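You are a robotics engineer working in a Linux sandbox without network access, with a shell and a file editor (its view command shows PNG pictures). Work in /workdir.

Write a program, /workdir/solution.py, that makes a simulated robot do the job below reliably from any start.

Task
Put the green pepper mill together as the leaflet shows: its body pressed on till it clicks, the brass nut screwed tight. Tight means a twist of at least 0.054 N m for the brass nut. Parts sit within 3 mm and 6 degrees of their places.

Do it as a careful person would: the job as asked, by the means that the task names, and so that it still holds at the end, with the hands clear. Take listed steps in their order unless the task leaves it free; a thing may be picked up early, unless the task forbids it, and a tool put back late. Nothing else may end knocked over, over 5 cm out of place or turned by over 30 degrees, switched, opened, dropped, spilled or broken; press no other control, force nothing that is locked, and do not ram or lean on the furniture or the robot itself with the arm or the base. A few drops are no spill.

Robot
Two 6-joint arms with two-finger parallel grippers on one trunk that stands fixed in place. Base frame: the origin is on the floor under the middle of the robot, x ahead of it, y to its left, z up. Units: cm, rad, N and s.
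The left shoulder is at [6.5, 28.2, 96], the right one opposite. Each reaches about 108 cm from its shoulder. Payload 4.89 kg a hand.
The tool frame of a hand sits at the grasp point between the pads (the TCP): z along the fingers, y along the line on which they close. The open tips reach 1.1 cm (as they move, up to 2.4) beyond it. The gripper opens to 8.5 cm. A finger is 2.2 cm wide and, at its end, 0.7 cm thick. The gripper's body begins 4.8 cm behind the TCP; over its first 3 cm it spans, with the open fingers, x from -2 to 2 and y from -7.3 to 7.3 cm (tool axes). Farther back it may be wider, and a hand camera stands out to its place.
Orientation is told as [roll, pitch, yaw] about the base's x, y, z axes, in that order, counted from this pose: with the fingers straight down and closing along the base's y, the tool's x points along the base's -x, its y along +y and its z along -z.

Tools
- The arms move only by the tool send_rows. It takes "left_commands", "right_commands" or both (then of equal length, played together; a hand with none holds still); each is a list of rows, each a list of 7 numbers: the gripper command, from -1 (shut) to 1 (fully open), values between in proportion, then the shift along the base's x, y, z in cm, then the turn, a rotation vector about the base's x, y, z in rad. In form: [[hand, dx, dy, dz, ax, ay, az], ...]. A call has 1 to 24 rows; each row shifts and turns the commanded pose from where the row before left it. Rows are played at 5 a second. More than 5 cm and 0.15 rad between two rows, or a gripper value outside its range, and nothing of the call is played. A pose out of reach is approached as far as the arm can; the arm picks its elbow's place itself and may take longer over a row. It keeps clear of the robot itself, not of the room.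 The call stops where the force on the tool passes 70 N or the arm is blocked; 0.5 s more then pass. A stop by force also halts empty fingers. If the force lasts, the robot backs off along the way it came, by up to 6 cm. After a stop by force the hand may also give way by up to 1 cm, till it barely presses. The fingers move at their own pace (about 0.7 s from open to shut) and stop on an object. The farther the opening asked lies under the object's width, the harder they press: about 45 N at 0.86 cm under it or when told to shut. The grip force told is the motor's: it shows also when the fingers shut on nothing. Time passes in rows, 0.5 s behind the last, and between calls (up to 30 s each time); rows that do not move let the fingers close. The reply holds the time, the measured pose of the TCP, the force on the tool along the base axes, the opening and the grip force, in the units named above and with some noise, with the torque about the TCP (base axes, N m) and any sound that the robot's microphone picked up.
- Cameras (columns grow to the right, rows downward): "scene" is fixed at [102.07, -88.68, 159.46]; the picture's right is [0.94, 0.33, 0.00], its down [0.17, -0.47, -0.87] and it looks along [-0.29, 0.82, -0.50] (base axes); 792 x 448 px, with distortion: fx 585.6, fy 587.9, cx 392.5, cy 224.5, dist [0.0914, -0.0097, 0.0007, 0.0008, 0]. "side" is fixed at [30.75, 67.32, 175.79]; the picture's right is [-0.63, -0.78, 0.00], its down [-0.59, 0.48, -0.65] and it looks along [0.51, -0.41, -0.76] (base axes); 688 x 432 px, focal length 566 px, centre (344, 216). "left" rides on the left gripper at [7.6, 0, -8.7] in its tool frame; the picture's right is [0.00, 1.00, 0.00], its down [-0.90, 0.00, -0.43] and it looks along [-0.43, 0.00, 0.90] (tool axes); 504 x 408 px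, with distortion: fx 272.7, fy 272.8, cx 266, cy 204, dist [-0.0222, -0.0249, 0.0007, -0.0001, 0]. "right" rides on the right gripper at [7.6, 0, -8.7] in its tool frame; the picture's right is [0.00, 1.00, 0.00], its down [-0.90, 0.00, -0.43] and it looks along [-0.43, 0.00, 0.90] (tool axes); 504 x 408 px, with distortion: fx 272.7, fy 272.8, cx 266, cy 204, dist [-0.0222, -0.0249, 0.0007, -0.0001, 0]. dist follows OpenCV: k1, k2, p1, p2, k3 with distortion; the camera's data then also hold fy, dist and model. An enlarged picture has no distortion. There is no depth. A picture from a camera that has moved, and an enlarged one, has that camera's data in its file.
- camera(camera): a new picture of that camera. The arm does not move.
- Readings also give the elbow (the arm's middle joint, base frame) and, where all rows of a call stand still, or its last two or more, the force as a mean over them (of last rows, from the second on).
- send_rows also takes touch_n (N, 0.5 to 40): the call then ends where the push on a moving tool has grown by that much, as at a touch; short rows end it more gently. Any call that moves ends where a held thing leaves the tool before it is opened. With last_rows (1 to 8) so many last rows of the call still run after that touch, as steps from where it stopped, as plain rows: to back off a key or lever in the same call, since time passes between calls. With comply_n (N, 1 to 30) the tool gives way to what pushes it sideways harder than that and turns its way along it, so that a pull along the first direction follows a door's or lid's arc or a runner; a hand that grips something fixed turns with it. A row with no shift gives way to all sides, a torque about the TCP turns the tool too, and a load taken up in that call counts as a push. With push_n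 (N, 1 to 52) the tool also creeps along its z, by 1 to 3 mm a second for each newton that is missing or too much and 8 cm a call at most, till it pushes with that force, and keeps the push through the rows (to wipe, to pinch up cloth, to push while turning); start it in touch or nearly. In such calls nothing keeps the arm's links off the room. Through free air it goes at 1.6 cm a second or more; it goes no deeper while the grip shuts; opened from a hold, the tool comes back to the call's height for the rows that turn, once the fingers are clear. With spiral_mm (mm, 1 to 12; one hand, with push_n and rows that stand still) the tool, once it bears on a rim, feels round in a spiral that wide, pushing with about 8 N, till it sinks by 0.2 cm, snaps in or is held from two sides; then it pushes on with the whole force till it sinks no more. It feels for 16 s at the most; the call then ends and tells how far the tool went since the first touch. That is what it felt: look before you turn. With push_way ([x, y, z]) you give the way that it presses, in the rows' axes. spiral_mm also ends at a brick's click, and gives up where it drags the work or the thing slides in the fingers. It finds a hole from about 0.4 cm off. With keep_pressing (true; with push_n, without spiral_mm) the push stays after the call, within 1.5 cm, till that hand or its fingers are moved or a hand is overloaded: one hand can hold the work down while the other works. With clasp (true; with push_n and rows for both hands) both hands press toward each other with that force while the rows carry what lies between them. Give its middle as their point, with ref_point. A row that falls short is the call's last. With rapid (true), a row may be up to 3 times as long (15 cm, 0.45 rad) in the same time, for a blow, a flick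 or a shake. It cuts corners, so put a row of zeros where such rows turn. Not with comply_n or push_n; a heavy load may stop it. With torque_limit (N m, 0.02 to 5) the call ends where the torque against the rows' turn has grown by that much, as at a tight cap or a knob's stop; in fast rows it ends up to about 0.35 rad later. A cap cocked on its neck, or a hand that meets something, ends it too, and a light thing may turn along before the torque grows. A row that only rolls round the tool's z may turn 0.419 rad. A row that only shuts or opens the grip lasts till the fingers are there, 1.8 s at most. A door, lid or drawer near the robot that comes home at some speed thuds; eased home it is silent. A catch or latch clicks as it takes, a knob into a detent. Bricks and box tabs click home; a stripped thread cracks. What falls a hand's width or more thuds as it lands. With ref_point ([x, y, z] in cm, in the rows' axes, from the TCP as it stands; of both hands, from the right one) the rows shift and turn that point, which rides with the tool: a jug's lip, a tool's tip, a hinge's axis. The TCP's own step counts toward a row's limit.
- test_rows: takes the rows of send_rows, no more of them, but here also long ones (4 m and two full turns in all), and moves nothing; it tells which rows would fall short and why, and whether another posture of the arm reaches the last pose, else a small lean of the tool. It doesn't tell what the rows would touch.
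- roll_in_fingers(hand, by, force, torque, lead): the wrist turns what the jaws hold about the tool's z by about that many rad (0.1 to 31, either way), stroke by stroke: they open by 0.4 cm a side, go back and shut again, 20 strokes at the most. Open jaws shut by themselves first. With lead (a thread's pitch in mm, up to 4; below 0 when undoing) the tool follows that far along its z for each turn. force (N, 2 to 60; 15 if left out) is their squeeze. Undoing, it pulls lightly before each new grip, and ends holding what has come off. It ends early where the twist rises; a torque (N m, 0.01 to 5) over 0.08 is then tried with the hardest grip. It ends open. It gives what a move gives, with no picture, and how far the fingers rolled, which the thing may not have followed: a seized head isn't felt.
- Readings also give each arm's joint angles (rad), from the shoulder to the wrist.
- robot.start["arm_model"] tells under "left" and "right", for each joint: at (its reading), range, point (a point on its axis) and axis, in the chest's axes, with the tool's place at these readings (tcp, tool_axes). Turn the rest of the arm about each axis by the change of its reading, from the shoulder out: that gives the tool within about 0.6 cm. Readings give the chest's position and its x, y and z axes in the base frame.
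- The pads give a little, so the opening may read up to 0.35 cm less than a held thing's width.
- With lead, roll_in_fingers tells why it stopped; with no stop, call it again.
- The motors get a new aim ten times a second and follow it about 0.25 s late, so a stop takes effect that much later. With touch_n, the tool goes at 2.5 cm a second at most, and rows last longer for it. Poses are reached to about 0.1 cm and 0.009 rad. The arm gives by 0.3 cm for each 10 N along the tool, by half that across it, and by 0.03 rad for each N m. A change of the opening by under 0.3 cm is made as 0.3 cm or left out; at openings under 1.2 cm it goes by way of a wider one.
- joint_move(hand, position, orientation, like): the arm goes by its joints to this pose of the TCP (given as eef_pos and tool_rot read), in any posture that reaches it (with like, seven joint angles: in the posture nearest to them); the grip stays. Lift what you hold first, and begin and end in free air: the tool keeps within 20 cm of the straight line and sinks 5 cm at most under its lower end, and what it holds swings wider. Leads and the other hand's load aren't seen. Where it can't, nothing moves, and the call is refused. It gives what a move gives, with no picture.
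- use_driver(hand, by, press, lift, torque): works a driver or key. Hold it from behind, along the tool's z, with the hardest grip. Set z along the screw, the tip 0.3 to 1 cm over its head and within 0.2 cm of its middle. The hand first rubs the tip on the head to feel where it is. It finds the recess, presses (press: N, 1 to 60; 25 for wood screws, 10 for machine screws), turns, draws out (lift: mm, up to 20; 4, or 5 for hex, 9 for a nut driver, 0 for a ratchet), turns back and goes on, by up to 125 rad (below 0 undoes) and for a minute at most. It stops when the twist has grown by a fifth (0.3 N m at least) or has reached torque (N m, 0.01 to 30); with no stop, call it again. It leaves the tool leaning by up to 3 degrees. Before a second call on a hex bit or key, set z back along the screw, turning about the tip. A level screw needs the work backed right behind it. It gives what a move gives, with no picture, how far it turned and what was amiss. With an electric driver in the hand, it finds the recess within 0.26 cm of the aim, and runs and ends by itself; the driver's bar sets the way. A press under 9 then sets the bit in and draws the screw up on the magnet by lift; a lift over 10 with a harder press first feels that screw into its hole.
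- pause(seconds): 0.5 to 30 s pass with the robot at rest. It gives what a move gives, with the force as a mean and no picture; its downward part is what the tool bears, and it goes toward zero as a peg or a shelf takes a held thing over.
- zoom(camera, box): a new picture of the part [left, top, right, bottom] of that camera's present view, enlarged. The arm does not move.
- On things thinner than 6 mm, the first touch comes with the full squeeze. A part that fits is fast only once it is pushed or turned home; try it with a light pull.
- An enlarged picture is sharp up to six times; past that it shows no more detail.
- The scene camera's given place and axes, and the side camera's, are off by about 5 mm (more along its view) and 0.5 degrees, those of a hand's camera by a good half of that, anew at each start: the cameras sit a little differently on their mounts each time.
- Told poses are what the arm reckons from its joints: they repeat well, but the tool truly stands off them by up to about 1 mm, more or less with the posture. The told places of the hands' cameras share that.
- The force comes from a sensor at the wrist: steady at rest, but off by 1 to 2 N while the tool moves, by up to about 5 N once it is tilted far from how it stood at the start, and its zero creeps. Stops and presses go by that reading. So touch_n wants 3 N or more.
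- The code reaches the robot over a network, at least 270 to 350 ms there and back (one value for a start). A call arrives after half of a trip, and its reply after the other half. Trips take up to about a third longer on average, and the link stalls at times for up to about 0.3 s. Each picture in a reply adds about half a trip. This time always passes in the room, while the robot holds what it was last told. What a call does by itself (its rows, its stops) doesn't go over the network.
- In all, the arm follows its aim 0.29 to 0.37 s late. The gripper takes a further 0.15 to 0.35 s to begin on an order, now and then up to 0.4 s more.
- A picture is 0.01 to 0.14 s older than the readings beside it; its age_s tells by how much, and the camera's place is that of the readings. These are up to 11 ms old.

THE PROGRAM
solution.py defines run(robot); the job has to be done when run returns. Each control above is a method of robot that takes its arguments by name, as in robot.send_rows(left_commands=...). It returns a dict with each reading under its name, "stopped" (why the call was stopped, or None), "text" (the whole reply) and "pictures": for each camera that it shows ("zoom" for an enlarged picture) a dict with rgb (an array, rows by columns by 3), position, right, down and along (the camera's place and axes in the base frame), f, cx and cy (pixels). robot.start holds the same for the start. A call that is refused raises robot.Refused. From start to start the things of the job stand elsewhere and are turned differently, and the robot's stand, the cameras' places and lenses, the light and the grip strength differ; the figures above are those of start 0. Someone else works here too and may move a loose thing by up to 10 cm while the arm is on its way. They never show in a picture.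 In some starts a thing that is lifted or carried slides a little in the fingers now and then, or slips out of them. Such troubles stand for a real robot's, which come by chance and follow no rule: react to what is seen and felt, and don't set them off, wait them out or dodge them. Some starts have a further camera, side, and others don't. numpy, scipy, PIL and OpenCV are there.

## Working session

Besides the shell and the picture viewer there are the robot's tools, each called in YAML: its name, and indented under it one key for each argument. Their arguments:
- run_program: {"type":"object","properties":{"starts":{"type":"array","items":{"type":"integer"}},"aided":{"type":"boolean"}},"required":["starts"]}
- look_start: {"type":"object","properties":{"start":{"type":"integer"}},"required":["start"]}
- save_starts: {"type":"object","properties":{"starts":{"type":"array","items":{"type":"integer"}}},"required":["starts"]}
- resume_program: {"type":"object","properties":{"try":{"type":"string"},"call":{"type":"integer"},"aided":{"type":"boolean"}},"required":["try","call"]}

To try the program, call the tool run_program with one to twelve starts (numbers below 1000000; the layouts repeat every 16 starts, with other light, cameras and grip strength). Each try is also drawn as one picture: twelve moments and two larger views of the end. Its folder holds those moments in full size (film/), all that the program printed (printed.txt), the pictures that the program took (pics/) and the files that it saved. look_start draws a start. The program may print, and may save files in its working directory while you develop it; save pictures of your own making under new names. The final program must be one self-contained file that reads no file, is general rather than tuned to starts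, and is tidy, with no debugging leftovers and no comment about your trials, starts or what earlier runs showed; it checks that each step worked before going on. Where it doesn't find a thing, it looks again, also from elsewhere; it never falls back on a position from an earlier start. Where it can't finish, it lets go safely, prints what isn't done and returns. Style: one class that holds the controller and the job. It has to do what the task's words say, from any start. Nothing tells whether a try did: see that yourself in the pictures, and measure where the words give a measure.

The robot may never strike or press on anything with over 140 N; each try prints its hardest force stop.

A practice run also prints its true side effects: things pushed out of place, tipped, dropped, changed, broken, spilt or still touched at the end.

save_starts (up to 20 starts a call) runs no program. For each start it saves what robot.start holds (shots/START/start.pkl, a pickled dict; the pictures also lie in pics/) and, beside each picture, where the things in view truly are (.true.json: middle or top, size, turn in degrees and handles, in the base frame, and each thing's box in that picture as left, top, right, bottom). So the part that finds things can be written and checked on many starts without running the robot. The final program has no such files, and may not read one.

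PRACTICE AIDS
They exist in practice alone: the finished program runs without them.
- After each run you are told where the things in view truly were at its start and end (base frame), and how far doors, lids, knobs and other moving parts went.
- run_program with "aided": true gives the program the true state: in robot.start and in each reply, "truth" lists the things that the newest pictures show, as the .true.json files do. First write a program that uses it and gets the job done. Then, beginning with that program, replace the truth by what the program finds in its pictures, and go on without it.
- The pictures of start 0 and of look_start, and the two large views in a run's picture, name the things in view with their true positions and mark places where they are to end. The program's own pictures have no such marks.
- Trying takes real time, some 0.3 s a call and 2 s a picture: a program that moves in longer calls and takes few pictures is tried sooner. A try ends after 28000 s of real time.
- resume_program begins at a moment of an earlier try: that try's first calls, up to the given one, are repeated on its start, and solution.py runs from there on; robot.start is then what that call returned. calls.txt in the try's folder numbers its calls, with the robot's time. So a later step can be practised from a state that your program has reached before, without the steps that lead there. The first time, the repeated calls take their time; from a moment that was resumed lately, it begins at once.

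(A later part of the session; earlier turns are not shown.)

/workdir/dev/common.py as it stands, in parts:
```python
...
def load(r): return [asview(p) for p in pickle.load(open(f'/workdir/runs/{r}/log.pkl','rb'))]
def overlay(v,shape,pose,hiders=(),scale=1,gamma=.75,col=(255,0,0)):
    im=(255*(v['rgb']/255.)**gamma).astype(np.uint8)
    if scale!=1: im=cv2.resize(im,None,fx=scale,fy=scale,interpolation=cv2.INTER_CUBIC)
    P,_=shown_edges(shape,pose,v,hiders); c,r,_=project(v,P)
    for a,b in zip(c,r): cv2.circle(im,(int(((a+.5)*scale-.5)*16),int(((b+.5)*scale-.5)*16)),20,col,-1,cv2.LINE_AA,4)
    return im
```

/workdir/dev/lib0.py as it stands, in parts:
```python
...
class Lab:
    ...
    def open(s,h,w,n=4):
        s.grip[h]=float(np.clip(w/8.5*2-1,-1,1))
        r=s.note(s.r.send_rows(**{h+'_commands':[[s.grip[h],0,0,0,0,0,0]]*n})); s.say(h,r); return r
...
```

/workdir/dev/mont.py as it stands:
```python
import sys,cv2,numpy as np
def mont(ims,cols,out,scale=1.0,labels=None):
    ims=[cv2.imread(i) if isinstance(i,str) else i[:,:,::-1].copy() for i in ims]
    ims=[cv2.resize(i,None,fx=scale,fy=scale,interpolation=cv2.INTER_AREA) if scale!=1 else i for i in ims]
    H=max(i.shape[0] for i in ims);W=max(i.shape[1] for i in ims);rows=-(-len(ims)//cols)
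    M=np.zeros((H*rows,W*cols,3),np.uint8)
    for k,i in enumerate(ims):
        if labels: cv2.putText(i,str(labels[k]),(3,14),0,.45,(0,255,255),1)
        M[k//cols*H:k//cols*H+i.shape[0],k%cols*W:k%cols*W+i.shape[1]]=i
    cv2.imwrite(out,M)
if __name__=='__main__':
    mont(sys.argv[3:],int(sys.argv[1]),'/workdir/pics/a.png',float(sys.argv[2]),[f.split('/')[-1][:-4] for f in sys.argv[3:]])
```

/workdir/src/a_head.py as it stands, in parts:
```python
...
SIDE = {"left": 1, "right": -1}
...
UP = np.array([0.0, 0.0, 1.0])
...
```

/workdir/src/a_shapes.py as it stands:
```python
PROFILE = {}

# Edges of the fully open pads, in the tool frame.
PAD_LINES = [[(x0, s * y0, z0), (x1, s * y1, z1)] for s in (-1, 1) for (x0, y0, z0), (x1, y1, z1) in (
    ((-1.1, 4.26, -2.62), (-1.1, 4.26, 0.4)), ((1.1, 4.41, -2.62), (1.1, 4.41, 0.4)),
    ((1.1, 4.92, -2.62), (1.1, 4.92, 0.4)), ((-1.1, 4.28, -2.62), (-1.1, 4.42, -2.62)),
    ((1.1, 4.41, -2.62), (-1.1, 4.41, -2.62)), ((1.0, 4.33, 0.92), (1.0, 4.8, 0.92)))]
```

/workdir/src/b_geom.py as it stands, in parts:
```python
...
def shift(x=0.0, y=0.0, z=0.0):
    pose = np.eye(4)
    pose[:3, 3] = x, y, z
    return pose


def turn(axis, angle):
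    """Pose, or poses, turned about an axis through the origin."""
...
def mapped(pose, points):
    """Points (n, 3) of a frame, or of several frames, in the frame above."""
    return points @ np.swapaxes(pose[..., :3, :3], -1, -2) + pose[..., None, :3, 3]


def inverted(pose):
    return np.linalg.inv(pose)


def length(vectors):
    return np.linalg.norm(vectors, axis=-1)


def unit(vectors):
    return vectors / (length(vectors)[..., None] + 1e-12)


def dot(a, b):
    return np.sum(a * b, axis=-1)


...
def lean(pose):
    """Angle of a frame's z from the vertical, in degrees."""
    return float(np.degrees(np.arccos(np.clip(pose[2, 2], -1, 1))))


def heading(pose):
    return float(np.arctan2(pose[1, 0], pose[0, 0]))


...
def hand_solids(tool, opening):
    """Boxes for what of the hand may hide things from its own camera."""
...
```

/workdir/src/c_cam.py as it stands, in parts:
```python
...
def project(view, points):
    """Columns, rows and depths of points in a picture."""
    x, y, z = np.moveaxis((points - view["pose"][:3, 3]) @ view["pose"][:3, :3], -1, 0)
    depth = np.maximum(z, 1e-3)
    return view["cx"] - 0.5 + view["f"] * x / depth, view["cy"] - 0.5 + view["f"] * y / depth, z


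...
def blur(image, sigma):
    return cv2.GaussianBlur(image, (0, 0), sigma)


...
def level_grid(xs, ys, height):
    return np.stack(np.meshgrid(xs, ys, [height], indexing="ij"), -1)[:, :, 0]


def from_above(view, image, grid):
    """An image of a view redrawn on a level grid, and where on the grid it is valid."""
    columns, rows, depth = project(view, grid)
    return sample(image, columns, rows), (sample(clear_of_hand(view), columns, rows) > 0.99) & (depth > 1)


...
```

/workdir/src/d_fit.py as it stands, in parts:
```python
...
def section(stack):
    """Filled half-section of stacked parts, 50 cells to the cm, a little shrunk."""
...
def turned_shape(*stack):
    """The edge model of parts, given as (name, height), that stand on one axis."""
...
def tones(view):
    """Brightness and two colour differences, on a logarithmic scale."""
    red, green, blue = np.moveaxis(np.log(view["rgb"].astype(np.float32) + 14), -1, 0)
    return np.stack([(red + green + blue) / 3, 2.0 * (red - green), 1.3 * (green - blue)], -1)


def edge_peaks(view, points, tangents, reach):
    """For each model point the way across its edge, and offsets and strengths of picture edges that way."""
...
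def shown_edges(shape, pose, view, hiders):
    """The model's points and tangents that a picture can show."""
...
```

View /workdir/pics/a.png

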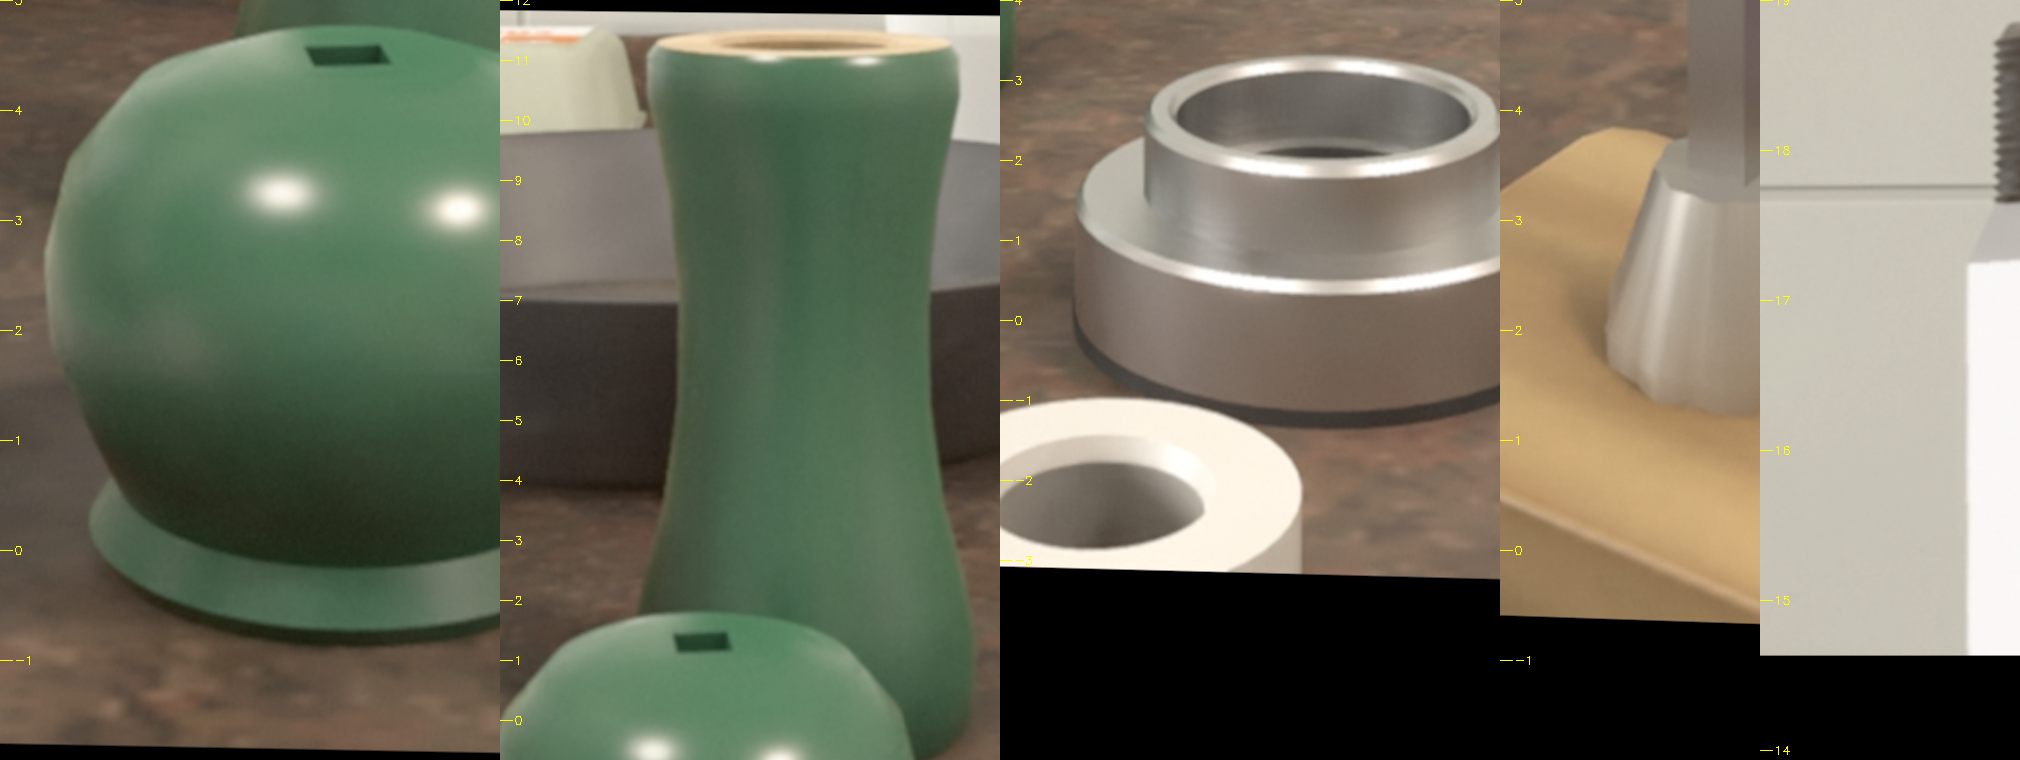

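```bash
cd /workdir && python3 - <<'E'
s=open('src/a_shapes.py').read()
s=s.replace('PROFILE = {}','''# Half-sections of the parts: corners (radius, height, whether the corner shows as a line).
PROFILE = {
    "foot": [(1.6, 0, 0), (3.1, 0, 1), (3.1, 0.2, 1), (3.1, 1.5, 1), (3.0, 1.6, 1), (2.25, 1.6, 0), (2.25, 2.48, 1),
             (2.13, 2.6, 1), (1.95, 2.6, 1), (1.85, 2.5, 1), (1.85, 1.6, 0), (1.5, 1.6, 1)],
    "shaft": [(0, 0, 0), (0.3, 0, 0), (0.3, 1.1, 0), (1.1, 1.1, 1), (0.72, 2.7, 1), (0.32, 2.7, 0), (0.32, 16.5, 0),
              (0.2, 16.9, 0), (0.2, 17.9, 0), (0.12, 18, 0), (0, 18, 0)],
    "ring": [(1.3, 0, 1), (1.8, 0, 1), (1.8, 1.8, 1), (1.05, 1.8, 1), (0.92, 1.6, 1)],
    "spring": [(0, 0, 0), (0.73, 0, 0), (0.73, 2.4, 0), (0, 2.4, 0)],
    "body": [(2.3, 0, 1), (2.7, 0, 1), (2.85, 0.9, 0), (2.75, 1.8, 0), (2.3, 3.8, 0), (2.1, 5.8, 0), (2.1, 7, 0),
             (2.25, 8.8, 0), (2.58, 10.3, 0), (2.56, 10.9, 0), (2.4, 11.2, 1), (1.55, 11.2, 1), (1.45, 11.0, 1),
             (1.45, 3.0, 0), (2.3, 1.2, 0)],
    "guide": [(0.6, 0, 1), (1.3, 0, 0), (1.45, 0.15, 0), (1.45, 1.2, 0), (1.9, 1.2, 1), (1.9, 1.5, 1), (0.9, 1.5, 0),
              (0.9, 2.4, 1), (0.8, 2.5, 1), (0.48, 2.5, 1)],
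    "top": [(0, 0, 0), (2.35, 0, 1), (2.35, 0.15, 1), (1.95, 0.55, 0), (2.5, 1.4, 0), (2.75, 2.4, 0), (2.55, 3.3, 0),
            (1.8, 4.05, 0), (0.9, 4.35, 0), (0, 4.4, 0)],
    "nut": [(0, 0, 0), (1.05, 0, 1), (1.05, 1.25, 0), (0.78, 1.6, 1), (0, 1.6, 0)],
}''')
open('src/a_shapes.py','w').write(s)
E
cat > dev/t_prof1.py <<'E'
exec(open('dev/common.py').read())
NAME={'mill foot':'foot','mill shaft':'shaft','grinding ring':'ring','mill spring':'spring','green mill body':'body','shaft guide':'guide','green mill top':'top','brass nut':'nut'}
def true_pose(t):
    T=shift(*t['centre'])@turn('z',np.radians(t['yaw']))
    return T
cal=pickle.load(open('dev/cal.pkl','rb'))
D={}
for v in load('003_start9'):
    for n,k in NAME.items():
        if v['tag'] in (n+' top',n+' side') or (k=='shaft' and v['tag'] in('cone','tip')):
            t=v['truth'][n]; D.setdefault(k,[]).append((v,shift(*t['centre'][:2],t['foot_top_z'][0]),.4))
for s in (16,17,18,19,20,21,25,31):
    for v in load(f'016_start{s}'):
        if v['tag'] in NAME:
            t=v['truth'][v['tag']]; v['pose']=v['told']@cal[s,v['hand'],'full'][0]; k=NAME[v['tag']]
            T=shift(*t['centre'][:2],t['foot_top_z'][0])
            if t['tilt']>45: T=shift(*t['centre'])@turn('z',np.radians(t['yaw']))@turn('y',np.radians(t['tilt']))@shift(z=-5.6)
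            D.setdefault(k,[]).append((v,T,.15))
for v,_,_ in sum(D.values(),[]): v['hiders']=hand_solids(v['tool'],v['opening'])
if __name__=='__main__':
  ims=[];lab=[]
  for k in sys.argv[1:]:
    sh=turned_shape((k,0))
    for v,T,sg in D[k][:5]:
        P,q=fit(sh,T,[v],[sg,sg,sg,.01,.01,0]); ims.append(overlay(v,sh,P)); lab.append(f'{k} {q:.2f} {(P-T)[:3,3]}')
  mont(ims,5,'pics/a.png',scale=.8,labels=lab)
E
python3 dev/t_prof1.py foot body top guide
```

```text
(no output)
```

View /workdir/pics/a.png

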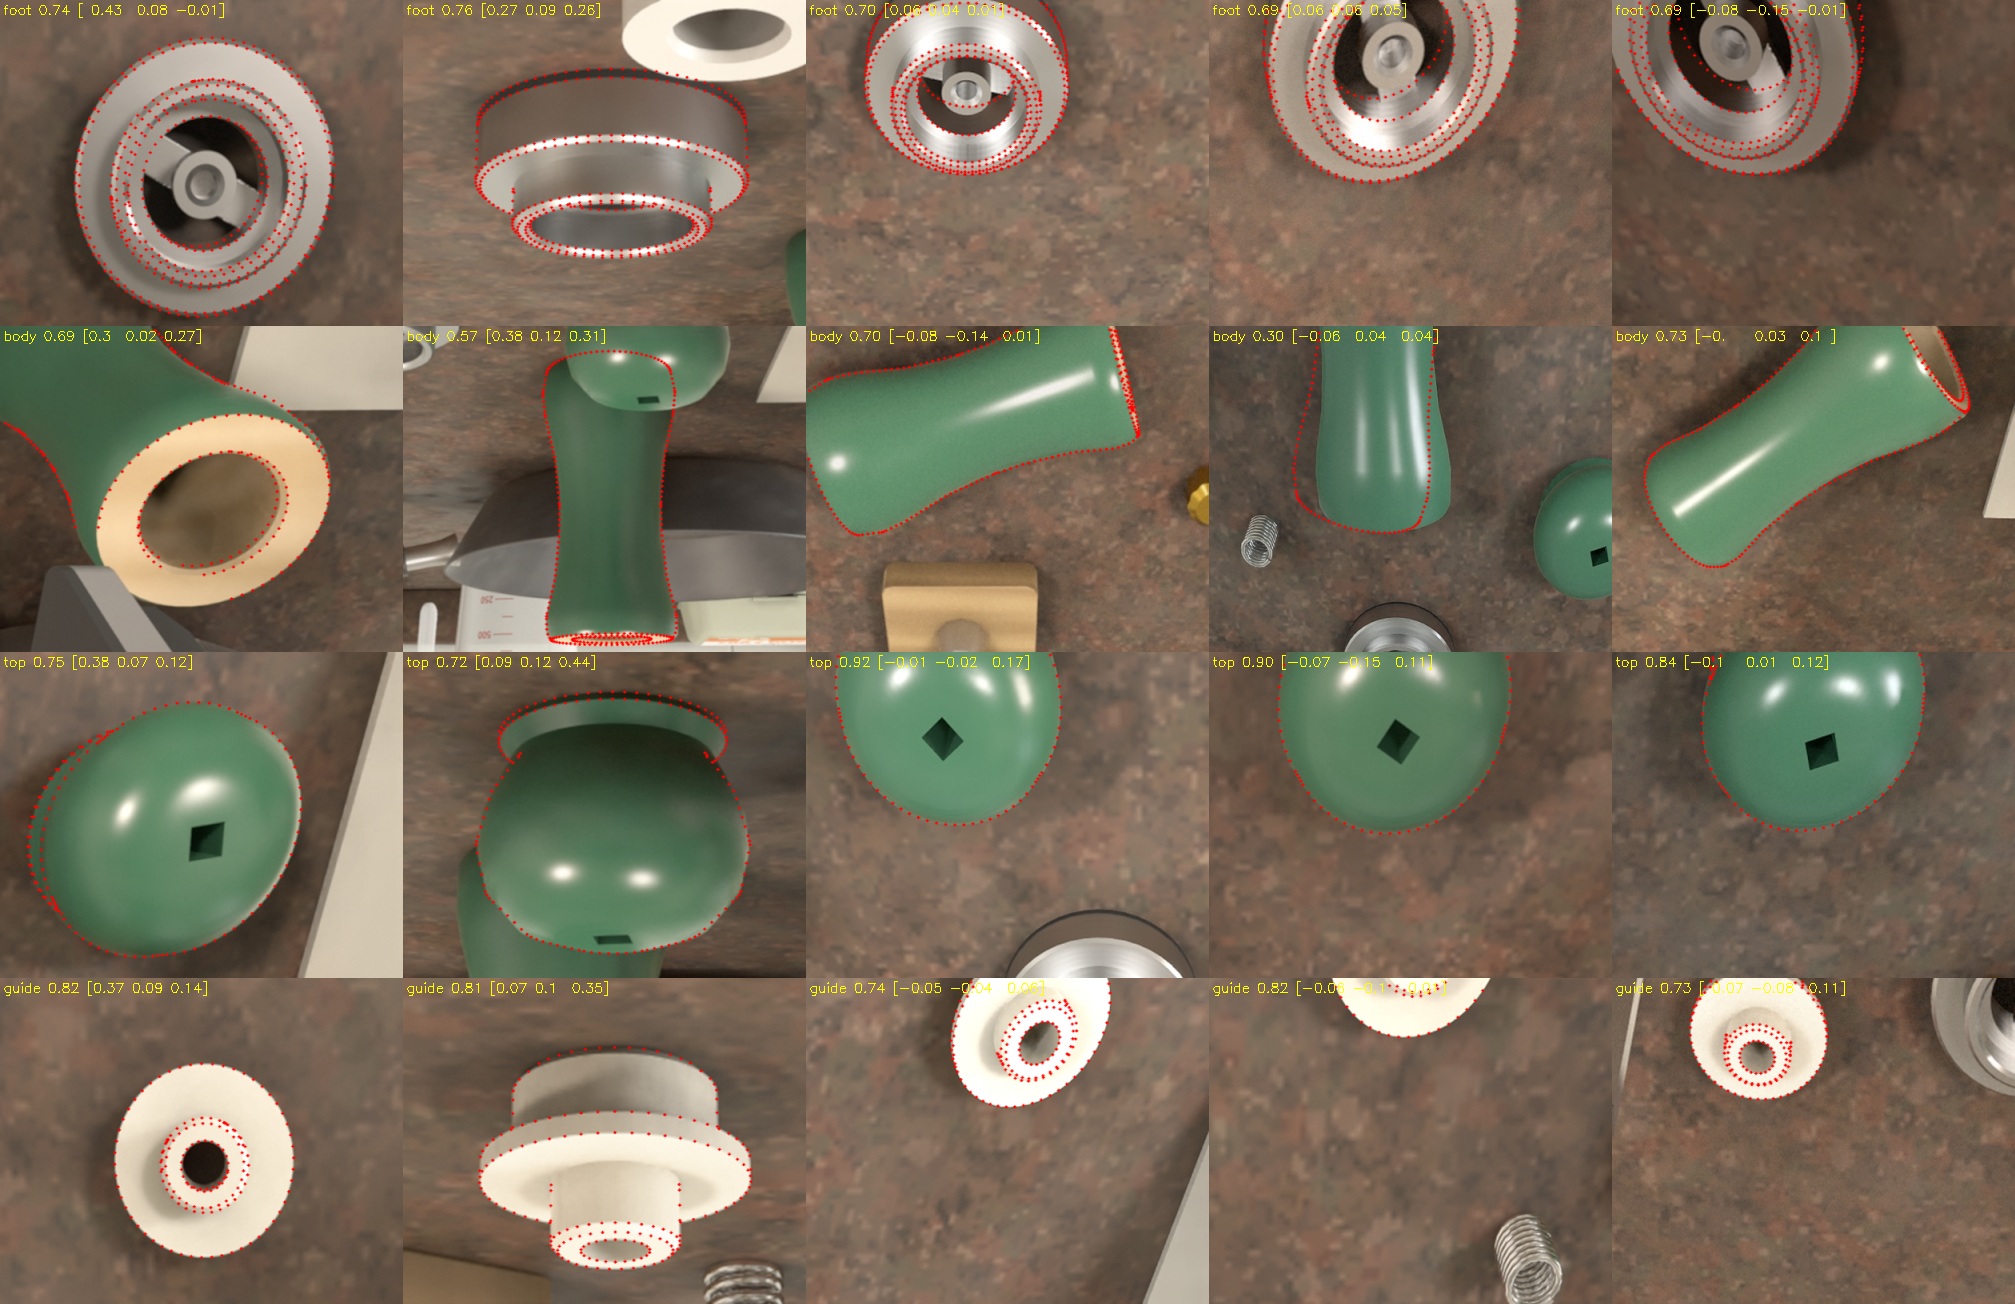

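```bash
cd /workdir && python3 dev/t_prof1.py ring nut spring shaft
```

```text
(no output)
```

View /workdir/pics/a.png

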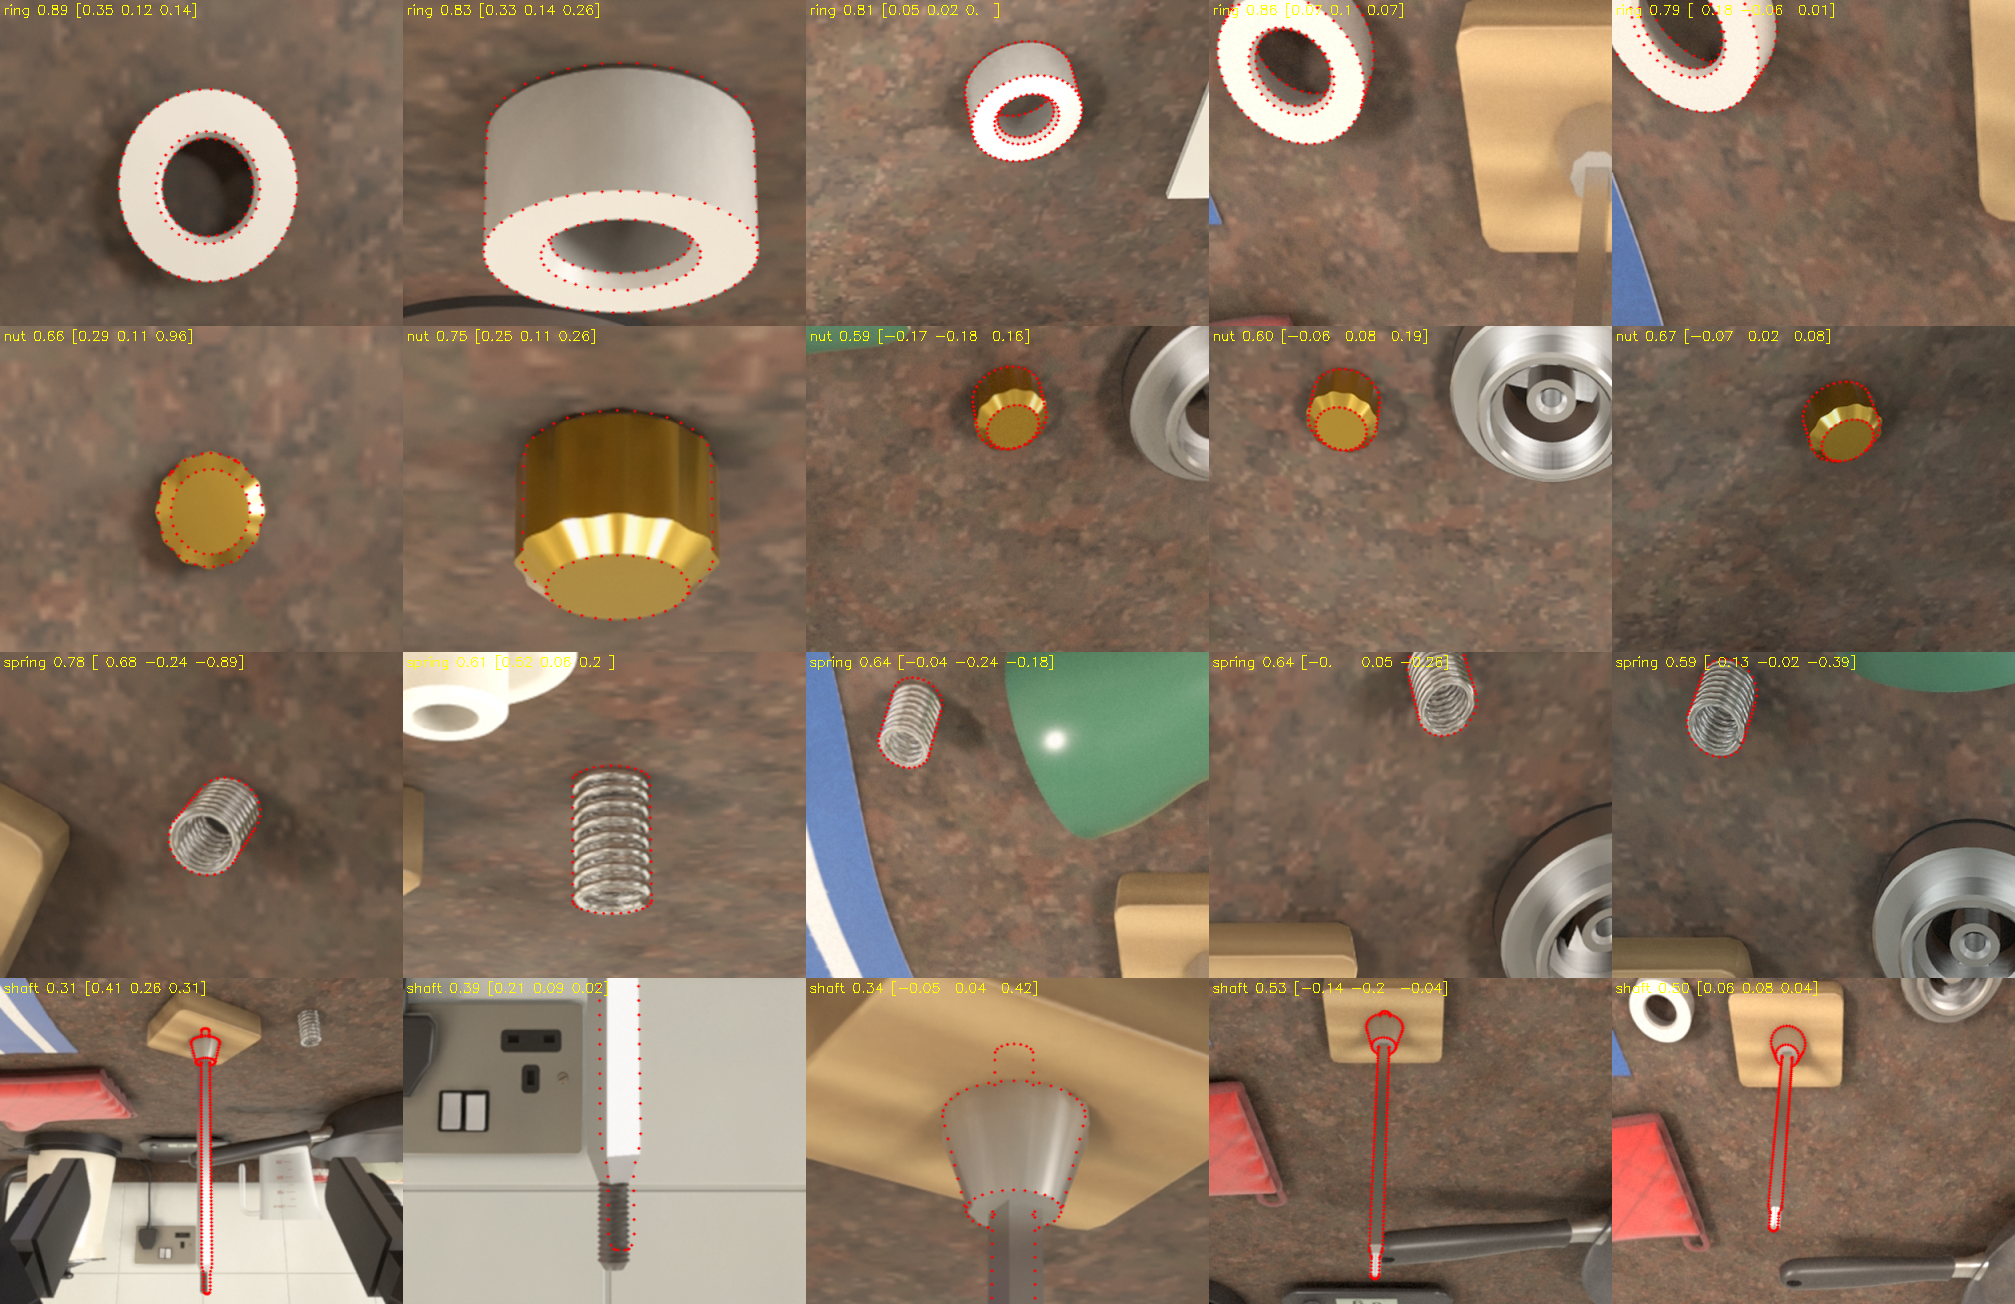

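```bash
cd /workdir && cat > dev/refine.py <<'E'
def refine(k,data,iters=3,fixed=()):
    """data: (view,pose,spread,hiders)"""
    P0=np.array(PROFILE[k],float)
    for it in range(iters):
        section.cache_clear(); sh=turned_shape((k,0)); C=np.array(PROFILE[k],float); n=len(C); A=[];b=[];Q=[];E=[]
        for v,T,sp,hid in data:
            P,q=fit(sh,T,[v],sp,hiders=hid); Q.append(q)
            if q<.4: continue
            E.append((P-T)[:3,3])
            W,tg=shown_edges(sh,P,v,hid); ac,pl,st=edge_peaks(v,W,tg,.15)
            w=st*np.exp(-.5*(pl/.05)**2); j=w.argmax(1); i=np.arange(len(j)); r=pl[i,j]; w=np.sqrt(w[i,j])*min(1,v['f']/np.median(project(v,W)[2])/60)
            L=mapped(inverted(P),W); a=ac@P[:3,:3]; rz=np.c_[length(L[:,:2]),L[:,2]]; ar=dot(a[:,:2],unit(L[:,:2]))
            s=C[:,:2]; run=np.roll(s,-1,0)-s; t=np.clip(dot(rz[:,None]-s,run)/dot(run,run),0,1); d=length(s+run*t[...,None]-rz[:,None]); g=d.argmin(1); t=t[i,g]
            J=np.zeros((len(i),n,2)); D=np.c_[ar,a[:,2]]; J[i,g]+=(1-t)[:,None]*D; J[i,(g+1)%n]+=t[:,None]*D
            G=np.c_[a,np.cross(L,a)]*np.array(sp)*w[:,None]/.1; J=J.reshape(len(i),-1)*w[:,None]/.1; r=r*w/.1
            u=np.r_[(inverted(T)@P)[:3,3],Rotation.from_matrix((inverted(T)@P)[:3,:3]).as_rotvec()]/np.maximum(sp,1e-6)*(np.array(sp)>0)
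            G=np.r_[G,np.eye(6)]; J=np.r_[J,np.zeros((6,2*n))]; r=np.r_[r,-u]; Pj=np.eye(len(G))-G@np.linalg.pinv(G)
            A.append(Pj@J); b.append(Pj@r)
        sig=np.full((n,2),.08); sig[P0[:,0]==0,0]=1e-4; sig[(P0[:,1]==0)|(P0[:,1]==P0[:,1].max()),1]=1e-4
        for f in fixed: sig[f]=1e-4
        A.append(np.diag(1/sig.ravel())); b.append((P0-C)[:,:2].ravel()/sig.ravel())
        C[:,:2]+=np.linalg.lstsq(np.concatenate(A),np.concatenate(b),rcond=None)[0].reshape(n,2)
        PROFILE[k]=[(round(r,2),round(z,2),int(m)) for r,z,m in C.tolist()]
    print(k,len(E),'Q',np.mean(Q).round(2),'err',np.mean(E,0),np.std(E,0),'\n ',PROFILE[k])
E
cat > dev/t_prof2.py <<'E'
__name__='x'
exec(open('dev/t_prof1.py').read()); exec(open('dev/refine.py').read())
for k in ('foot','ring','spring','body','guide','top','nut'):
    refine(k,[(v,T,[sg,sg,sg,.1 if lean(T)>45 else .003,.01 if lean(T)>45 else .003,0],()) for v,T,sg in D[k]])
E
python3 dev/t_prof2.py
```

```text
foot 12 Q 0.75 err [0.07 0.07 0.05] [0.15 0.09 0.09] 
  [(1.6, -0.0, 0), (3.11, -0.0, 1), (3.08, 0.18, 1), (3.08, 1.45, 1), (3.0, 1.6, 1), (2.24, 1.61, 0), (2.25, 2.5, 1), (2.14, 2.6, 1), (1.94, 2.6, 1), (1.84, 2.49, 1), (1.81, 1.6, 0), (1.48, 1.6, 1)]
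ring 8 Q 0.89 err [0.15 0.1  0.04] [0.11 0.07 0.11] 
  [(1.33, 0.0, 1), (1.78, 0.0, 1), (1.81, 1.8, 1), (1.04, 1.8, 1), (0.94, 1.59, 1)]
spring 11 Q 0.75 err [ 0.01 -0.01 -0.05] [0.17 0.1  0.2 ] 
  [(-0.0, 0.0, 0), (0.67, -0.0, 0), (0.69, 2.4, 0), (0.0, 2.4, 0)]
body 8 Q 0.73 err [0.07 0.03 0.08] [0.19 0.09 0.11] 
  [(2.34, 0.0, 1), (2.76, 0.0, 1), (2.87, 0.9, 0), (2.79, 1.81, 0), (2.29, 3.8, 0), (2.08, 5.79, 0), (2.09, 7.0, 0), (2.28, 8.79, 0), (2.59, 10.3, 0), (2.6, 10.91, 0), (2.45, 11.2, 1), (1.56, 11.2, 1), (1.49, 11.06, 1), (1.45, 3.0, 0), (2.3, 1.2, 0)]
guide 6 Q 0.78 err [0.07 0.02 0.06] [0.16 0.09 0.12] 
  [(0.64, 0.0, 1), (1.29, 0.0, 0), (1.46, 0.15, 0), (1.45, 1.2, 0), (1.9, 1.19, 1), (1.91, 1.5, 1), (0.91, 1.5, 0), (0.9, 2.39, 1), (0.81, 2.5, 1), (0.47, 2.5, 1)]
top 8 Q 0.88 err [0.09 0.03 0.08] [0.14 0.09 0.13] 
  [(0.0, 0.0, 0), (2.3, -0.0, 1), (2.35, 0.14, 1), (1.99, 0.53, 0), (2.51, 1.39, 0), (2.76, 2.43, 0), (2.57, 3.31, 0), (1.85, 4.08, 0), (0.91, 4.37, 0), (0.0, 4.4, 0)]
nut 8 Q 0.66 err [0.06 0.07 0.07] [0.16 0.1  0.07] 
  [(0.0, 0.0, 0), (1.05, 0.0, 1), (1.11, 1.23, 0), (0.8, 1.6, 1), (-0.0, 1.6, 0)]
```

```bash
cd /workdir && python3 - <<'E'
import re
s=open('src/a_shapes.py').read()
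a=s.index('PROFILE = {'); b=s.index('}\n',a)+2
s=s[:a]+'''PROFILE = {
    "foot": [(1.6, 0, 0), (3.1, 0, 1), (3.1, 0.2, 1), (3.1, 1.48, 1), (3.0, 1.6, 1), (2.25, 1.6, 0), (2.25, 2.5, 1),
             (2.14, 2.6, 1), (1.94, 2.6, 1), (1.84, 2.5, 1), (1.84, 1.6, 0), (1.48, 1.6, 1)],
    "shaft": [(0, 0, 0), (0.3, 0, 0), (0.3, 1.1, 0), (1.1, 1.1, 1), (0.72, 2.7, 1), (0.32, 2.7, 0), (0.32, 16.5, 0),
              (0.2, 16.9, 0), (0.2, 17.9, 0), (0.12, 18, 0), (0, 18, 0)],
    "ring": [(1.33, 0, 1), (1.79, 0, 1), (1.8, 1.8, 1), (1.04, 1.8, 1), (0.94, 1.6, 1)],
    "spring": [(0, 0, 0), (0.69, 0, 0), (0.69, 2.4, 0), (0, 2.4, 0)],
    "body": [(2.34, 0, 1), (2.76, 0, 1), (2.86, 0.9, 0), (2.79, 1.8, 0), (2.29, 3.8, 0), (2.08, 5.8, 0), (2.09, 7, 0),
             (2.28, 8.8, 0), (2.59, 10.3, 0), (2.6, 10.9, 0), (2.45, 11.2, 1), (1.56, 11.2, 1), (1.49, 11.06, 1),
             (1.45, 3.0, 0), (2.3, 1.2, 0)],
    "guide": [(0.64, 0, 1), (1.29, 0, 0), (1.45, 0.15, 0), (1.45, 1.2, 0), (1.9, 1.2, 1), (1.9, 1.5, 1), (0.9, 1.5, 0),
              (0.9, 2.4, 1), (0.8, 2.5, 1), (0.47, 2.5, 1)],
    "top": [(0, 0, 0), (2.33, 0, 1), (2.35, 0.14, 1), (1.99, 0.53, 0), (2.51, 1.4, 0), (2.76, 2.43, 0), (2.57, 3.3, 0),
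            (1.85, 4.08, 0), (0.9, 4.37, 0), (0, 4.4, 0)],
    "nut": [(0, 0, 0), (1.07, 0, 1), (1.09, 1.23, 0), (0.8, 1.6, 1), (0, 1.6, 0)],
}
'''+s[b:]
open('src/a_shapes.py','w').write(s)
E
cat >> dev/common.py <<'E'
NAME={'mill foot':'foot','mill shaft':'shaft','grinding ring':'ring','mill spring':'spring','green mill body':'body','shaft guide':'guide','green mill top':'top','brass nut':'nut','shaft rack':'rack'}
def survey(s):
    cal=pickle.load(open('/workdir/dev/cal.pkl','rb')); l=load(f'016_start{s}')
    for v in l: v['pose']=v['told']@cal[s,v['hand'],'full'][0]
    return [v for v in l if v['tag'].startswith('full')],l[-1]['truth']
E
cat > dev/t_col.py <<'E'
exec(open('dev/common.py').read())
import matplotlib; matplotlib.use('Agg'); import matplotlib.pyplot as plt
E
python3 dev/t_col.py 2>&1 | tail -1
cat > dev/t_col.py <<'E'
exec(open('dev/common.py').read())
S={}
for s in (16,17,18,19,20,21,25,31):
    V,tr=survey(s); meds=[]
    for v in V:
        t=tones(v); g=level_grid(np.arange(68,80,.5),np.arange(-20,12,.5),90); o,ok=from_above(v,t,g)
        if ok.sum()<100: continue
        med=np.median(o[ok],0); meds.append(med)
        S.setdefault('counter',[]).append((o[ok]-med)[::20])
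        for n,k in NAME.items():
            c=np.array(tr[n]['centre']); r=tr[n]['size'][0]/2*.7
            if k=='shaft': continue
            a=np.linspace(0,6.28,12,endpoint=False); P=c+np.c_[r*np.cos(a),r*np.sin(a),0*a+(.8 if k in('ring','rack') else 0)]; o,ok=from_above(v,t,P[None]); S.setdefault(k,[]).append(o[ok]-med)
        for k,n in (('cloth','dish cloth'),):
            c=np.array(tr[n]['centre']); o,ok=from_above(v,t,level_grid(np.arange(-8,8,2)+c[0],np.arange(-8,8,1.3)+c[1],90)); S.setdefault(k,[]).append(o[ok]-med)
    print(s,np.median(meds[:5],0),np.std(meds[:5],0),np.median(meds[5:],0))
for k,v in S.items():
    v=np.concatenate(v); print(k.ljust(8),*[np.percentile(v[:,i],[5,25,50,75,95]) for i in range(3)])
E
python3 dev/t_col.py
```

```text
ModuleNotFoundError: No module named 'matplotlib'
16 [4.52 0.44 0.27] [0.04 0.02 0.01] [4.54 0.38 0.23]
17 [4.54 0.48 0.26] [0.08 0.01 0.01] [4.4  0.5  0.27]
18 [4.5  0.4  0.24] [0.09 0.01 0.01] [4.33 0.28 0.2 ]
19 [4.48 0.47 0.27] [0.08 0.01 0.01] [4.23 0.46 0.3 ]
20 [4.39 0.3  0.23] [0.04 0.02 0.01] [4.41 0.48 0.31]
21 [4.5  0.38 0.26] [0.1  0.   0.01] [4.3  0.47 0.29]
25 [4.48 0.41 0.27] [0.05 0.01 0.01] [4.47 0.37 0.24]
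31 [4.23 0.47 0.28] [0.05 0.01 0.01] [4.28 0.45 0.28]
counter  [-0.38 -0.11 -0.    0.1   0.55] [-1.05 -0.06  0.    0.05  0.12] [-0.15 -0.03  0.    0.03  0.22]
foot     [-0.07  0.2   0.39  0.53  0.7 ] [-0.36 -0.33 -0.31 -0.28 -0.24] [-0.2  -0.18 -0.16 -0.13 -0.09]
ring     [0.8  0.94 1.01 1.06 1.16] [-0.45 -0.36 -0.33 -0.31 -0.29] [-0.21 -0.17 -0.16 -0.15 -0.13]
spring   [-0.28  0.19  0.4   0.56  0.8 ] [-0.36 -0.31 -0.27 -0.23 -0.16] [-0.2  -0.16 -0.13 -0.09 -0.03]
body     [-0.54 -0.18  0.01  0.15  0.73] [-1.28 -1.19 -1.08 -0.89 -0.28] [-0.03  0.09  0.12  0.15  0.18]
guide    [0.85 0.96 1.02 1.08 1.2 ] [-0.45 -0.38 -0.33 -0.29 -0.26] [-0.23 -0.15 -0.12 -0.1  -0.08]
top      [-0.37 -0.07  0.05  0.15  0.41] [-1.33 -1.26 -1.2  -1.1  -0.82] [0.03 0.12 0.14 0.16 0.19]
nut      [-0.46 -0.02  0.14  0.32  0.75] [-0.19  0.08  0.15  0.19  0.3 ] [0.35 0.73 0.88 1.03 1.19]
rack     [0.27 0.44 0.53 0.6  0.69] [-0.01  0.02  0.05  0.08  0.14] [0.18 0.24 0.26 0.28 0.31]
cloth    [0.21 0.31 0.41 0.67 1.06] [-1.13 -0.94 -0.77 -0.54 -0.35] [-0.85 -0.78 -0.7  -0.48 -0.2 ]
```

```bash
cd /workdir && cat >> src/a_shapes.py <<'E'
HEIGHT = {name: max(corner[1] for corner in profile) for name, profile in PROFILE.items()}
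RADIUS = {name: max(corner[0] for corner in profile) for name, profile in PROFILE.items()}
RACK_HALF = (3.5, 3.0, 0.9)
LEAFLET = (9.65, 21.0, 26.5)

# Colours as tones (see there) over those of the counter: middle and spread.
COLOUR = {
    "counter": ((0, 0, 0), (0.35, 0.15, 0.1)), "steel": ((0.4, -0.3, -0.15), (0.35, 0.12, 0.08)),
    "white": ((1.0, -0.33, -0.14), (0.3, 0.15, 0.12)), "green": ((0, -1.15, 0.13), (0.6, 0.35, 0.15)),
    "brass": ((0.15, 0.15, 0.88), (0.6, 0.25, 0.3)), "wood": ((0.53, 0.05, 0.26), (0.25, 0.12, 0.1)),
    "card": ((0.7, -0.3, -0.1), (0.6, 0.15, 0.12)),
}
COLOUR_OF = {"foot": "steel", "shaft": "steel", "ring": "white", "spring": "steel", "body": "green",
             "guide": "white", "top": "green", "nut": "brass", "rack": "wood"}
E
cat > src/e_find.py <<'E'

# ------------------------------------------------ finding things by colour

CELL = 0.25
MAP_X, MAP_Y = np.arange(42, 108, CELL), np.arange(-46, 46, CELL)


def likeness(view, colour):
    if colour not in view:
        middle, spread = COLOUR[colour]
        offset = (blur(tones(view), 0.7) - view["counter tones"] - middle) / spread
        view[colour] = np.exp(-0.5 * dot(offset, offset)).astype(np.float32)
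    return view[colour]


def colour_map(views, colour, height):
    """How much each cell of a level plane has this colour, over all views that show it."""
    total, count = 0.0, 0.0
    for view in views:
        values, valid = from_above(view, likeness(view, colour), level_grid(MAP_X, MAP_Y, height))
        total, count = total + values * valid, count + valid
    return (total / np.maximum(count, 1)).astype(np.float32)


def patch_scores(colours, half_length, half_width, yaw=0.0, hole=0.0):
    """How well a patch of the colour with round ends stands out at each cell."""
    x, y = np.mgrid[-36:37, -36:37] * CELL
    along, across = x * np.cos(yaw) + y * np.sin(yaw), y * np.cos(yaw) - x * np.sin(yaw)
    radius = np.hypot(np.maximum(abs(along) - half_length + half_width, 0), across)
    inside, around = (radius < half_width) & (radius >= hole), abs(radius - half_width - 1.1) < 0.5
    return cv2.filter2D(colours, -1, inside / inside.sum() - 0.9 * around / around.sum(), borderType=cv2.BORDER_CONSTANT)


def best_cells(scores, count, least):
    """(score, x, y, layer) of the highest peaks in a stack of score maps."""
    top = scores.max(0)
    cells = np.argwhere((top == ndimage.maximum_filter(top, 21)) & (top > least))
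    peaks = [(top[i, j], MAP_X[i], MAP_Y[j], int(scores[:, i, j].argmax())) for i, j in cells]
    return sorted(peaks, reverse=True)[:count]


def sightings(views, name, level):
    """Likely places of a thing, best first, as (score, x, y, yaw); yaw is None unless it lies."""
    colour = COLOUR_OF[name]
    if name == "body":
        yaws = np.radians(np.arange(0, 180, 12))
        lying = colour_map(views, colour, level + 2.8)
        standing = np.min([patch_scores(colour_map(views, colour, level + z), 2.2, 2.2) for z in (2, 5, 8)], 0)
        found = [(score, x, y, yaws[k]) for score, x, y, k in
                 best_cells(np.array([patch_scores(lying, 5.6, 2.4, yaw) for yaw in yaws]), 2, 0.1)]
        found += [(score, x, y, None) for score, x, y, _ in best_cells(standing[None], 2, 0.1)]
        return sorted(found, key=lambda sighting: -sighting[0])
    radius, height = {"rack": (3.0, 1.8), "shaft": (1.0, 1.0)}.get(name) or (RADIUS[name], 0.65 * HEIGHT[name])
    scores = patch_scores(colour_map(views, colour, level + height), radius, radius, hole=1.0 * (name == "ring"))
    return [(score, x, y, None) for score, x, y, _ in best_cells(scores[None], 5, 0.08)]


def counter_edge(bare):
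    """The x at which the counter begins, from the map of its colour."""
    across = np.percentile(bare[:, abs(MAP_Y) < 22], 65, axis=1)
    level = np.median(across[(MAP_X > 70) & (MAP_X < 90)])
    return float(MAP_X[np.argmax(ndimage.minimum_filter1d(across, 9, origin=-4) > 0.8 * level)])


def leaflet_pose(views, level):
    """The pose of the tent of card that stands on the counter, or None."""
    depth, half, height = LEAFLET

    def sheets(ups, inwards):
        return np.array([(s * depth * (1 - z / height), end * (half - y), z)
                         for s in (-1, 1) for end in (-1, 1) for y in inwards for z in ups])

    def card(poses, points):
        total, count = 0.0, 0.0
        for view in views:
            values, valid = from_above(view, likeness(view, "card"), mapped(poses, points))
            total, count = total + np.sum(values * valid, 1), count + valid.sum(1)
        return total / (count + 0.5 * len(points))

    inside, outside = sheets((1, 4, 8, 12, 16, 20, 24), (0.8, 3, 7)), sheets((1, 4, 8, 12, 16), (-0.8, -2.5))
    outside = np.vstack([outside, sheets((0,), (1, 4, 8)) * [1.15, 1, 1]])
    best = np.array([78.0, 0.0, 0.0])
    for spans, counts in (((22, 60, 0), (23, 61, 1)), ((3, 3, 0.14), (13, 13, 9))):
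        trials = best + list(itertools.product(*(np.linspace(-s, s, n) for s, n in zip(spans, counts))))
        poses = turn("z", trials[:, 2])
        poses[:, :3, 3] = trials * [1, 1, 0] + level * UP
        scores = card(poses, inside) - card(poses, outside)
        best = trials[scores.argmax()]
    return poses[scores.argmax()] if scores.max() > 0.2 else None


@functools.lru_cache(None)
def rests(name):
    """The poses in which a part can rest, over the point under its middle; upright comes first."""
    outline = np.array([(s * r, z) for r, z, _ in PROFILE[name] for s in (-1, 1)], np.float32)
    hull = cv2.convexHull(outline)[:, 0].astype(float)
    middle, poses = np.array([0, HEIGHT[name] / 2]), {}
    for start, end in zip(hull, np.roll(hull, -1, 0)):
        way = unit(end - start)
        normal = np.array([way[1], -way[0]])
        if normal[0] > -1e-6 and -0.3 < (middle - start) @ way < length(end - start) + 0.3:
            angle = np.arctan2(abs(normal[0]), -normal[1])
            poses[angle] = shift(z=(start - middle) @ normal) @ turn("y", angle) @ shift(z=-middle[1])
    return [poses[angle] for angle in sorted(poses)]
E
cat > dev/t_det.py <<'E'
exec(open('dev/common.py').read())
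for n in PROFILE: print(n,[round(lean(r)) for r in rests(n)],end='; ')
print()
ims=[]
for s in (16,17,18,19,20,21,25,31):
    V,tr=survey(s)
    for h in SIDE:
        o=[from_above(v,tones(v),level_grid(np.arange(66,90,.5),np.arange(-20,20,.5),90)) for v in V if v['hand']==h]
        ref=np.median(np.concatenate([a[b] for a,b in o]),0)
        for v in V:
            if v['hand']==h: v['counter tones']=ref
    t=time.time(); bare=colour_map(V,'counter',90); L=leaflet_pose(V,90); t1=time.time()-t
    print(s,'edge',counter_edge(bare),round(tr['dish cloth']['centre'][0]-14.7,1),'leaflet',L[:2,3]-tr['leaflet']['centre'][:2],round(np.degrees(heading(L))-tr['leaflet']['yaw']-90,1),round(t1,1))
    for W in (V,V[:1],V[5:6]):
      o=[]
      for n,k in NAME.items():
        if k=='shaft': continue
        S=sightings(W,k,90); c=np.array(tr[n]['centre'][:2]); d=[length(c-x[1:3]) for x in S]
        i=int(np.argmin(d)) if d else -1
        o.append(f'{k} #{i} {S[i][0]:.2f} {d[i]:.1f}' if d and d[i]<3 else f'{k} MISS')
      print('   ',' | '.join(o),round(time.time()-t,1))
    ims.append((np.dstack([bare,bare,bare])*255).astype(np.uint8)[::-1,::-1])
mont(ims,4,'pics/a.png')
E
python3 dev/t_det.py
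```

```text
foot [0, 90, 180]; shaft [0, 93, 180]; ring [0, 90, 180]; spring [0, 90, 180]; body [0, 91, 180]; guide [0, 43, 67, 90, 138, 180]; top [0, 80, 102, 133, 163, 178]; nut [0, 89, 128, 180]; 
16 edge 67.75 67.0 leaflet [-2.7 -0.9] 7.0 0.4
    foot #0 0.67 0.3 | ring #1 0.66 0.4 | spring #0 0.74 0.2 | body #0 0.64 0.8 | guide #0 0.72 0.3 | top #0 0.74 0.1 | nut #0 0.67 0.2 | rack #0 0.49 0.2 1.3
    foot #0 0.51 0.8 | ring MISS | spring #0 0.82 0.2 | body #0 0.64 0.8 | guide #0 0.71 0.6 | top #0 0.76 0.5 | nut #0 0.52 0.5 | rack #0 0.49 0.6 1.5
    foot #0 0.64 0.3 | ring #1 0.74 0.6 | spring MISS | body MISS | guide #0 0.76 0.1 | top #0 0.78 0.4 | nut #0 0.70 0.1 | rack #0 0.45 2.0 1.7
17 edge 58.5 52.0 leaflet [-2.7 -2.4] 6.0 0.3
    foot #0 0.68 0.0 | ring #1 0.71 0.3 | spring #0 0.70 0.2 | body #0 0.66 0.6 | guide #0 0.70 0.1 | top #0 0.77 0.4 | nut #0 0.63 0.2 | rack #0 0.53 0.0 1.2
    foot #0 0.70 0.0 | ring #0 0.75 0.4 | spring #0 0.79 0.2 | body #0 0.69 0.8 | guide #2 0.59 0.2 | top #0 0.71 0.2 | nut #0 0.69 0.2 | rack #0 0.54 0.0 1.4
    foot #0 0.71 0.3 | ring #1 0.82 0.6 | spring #0 0.78 0.1 | body #0 0.74 0.0 | guide #0 0.82 0.1 | top #0 0.81 0.6 | nut #0 0.80 0.1 | rack #0 0.49 1.0 1.6Traceback (most recent call last):
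  File "/workdir/dev/t_det.py", line 13, in <module>
    print(s,'edge',counter_edge(bare),round(tr['dish cloth']['centre'][0]-14.7,1),'leaflet',L[:2,3]-tr['leaflet']['centre'][:2],round(np.degrees(heading(L))-tr['leaflet']['yaw']-90,1),round(t1,1))
                                                                                            ~^^^^^^
TypeError: 'NoneType' object is not subscriptable
```

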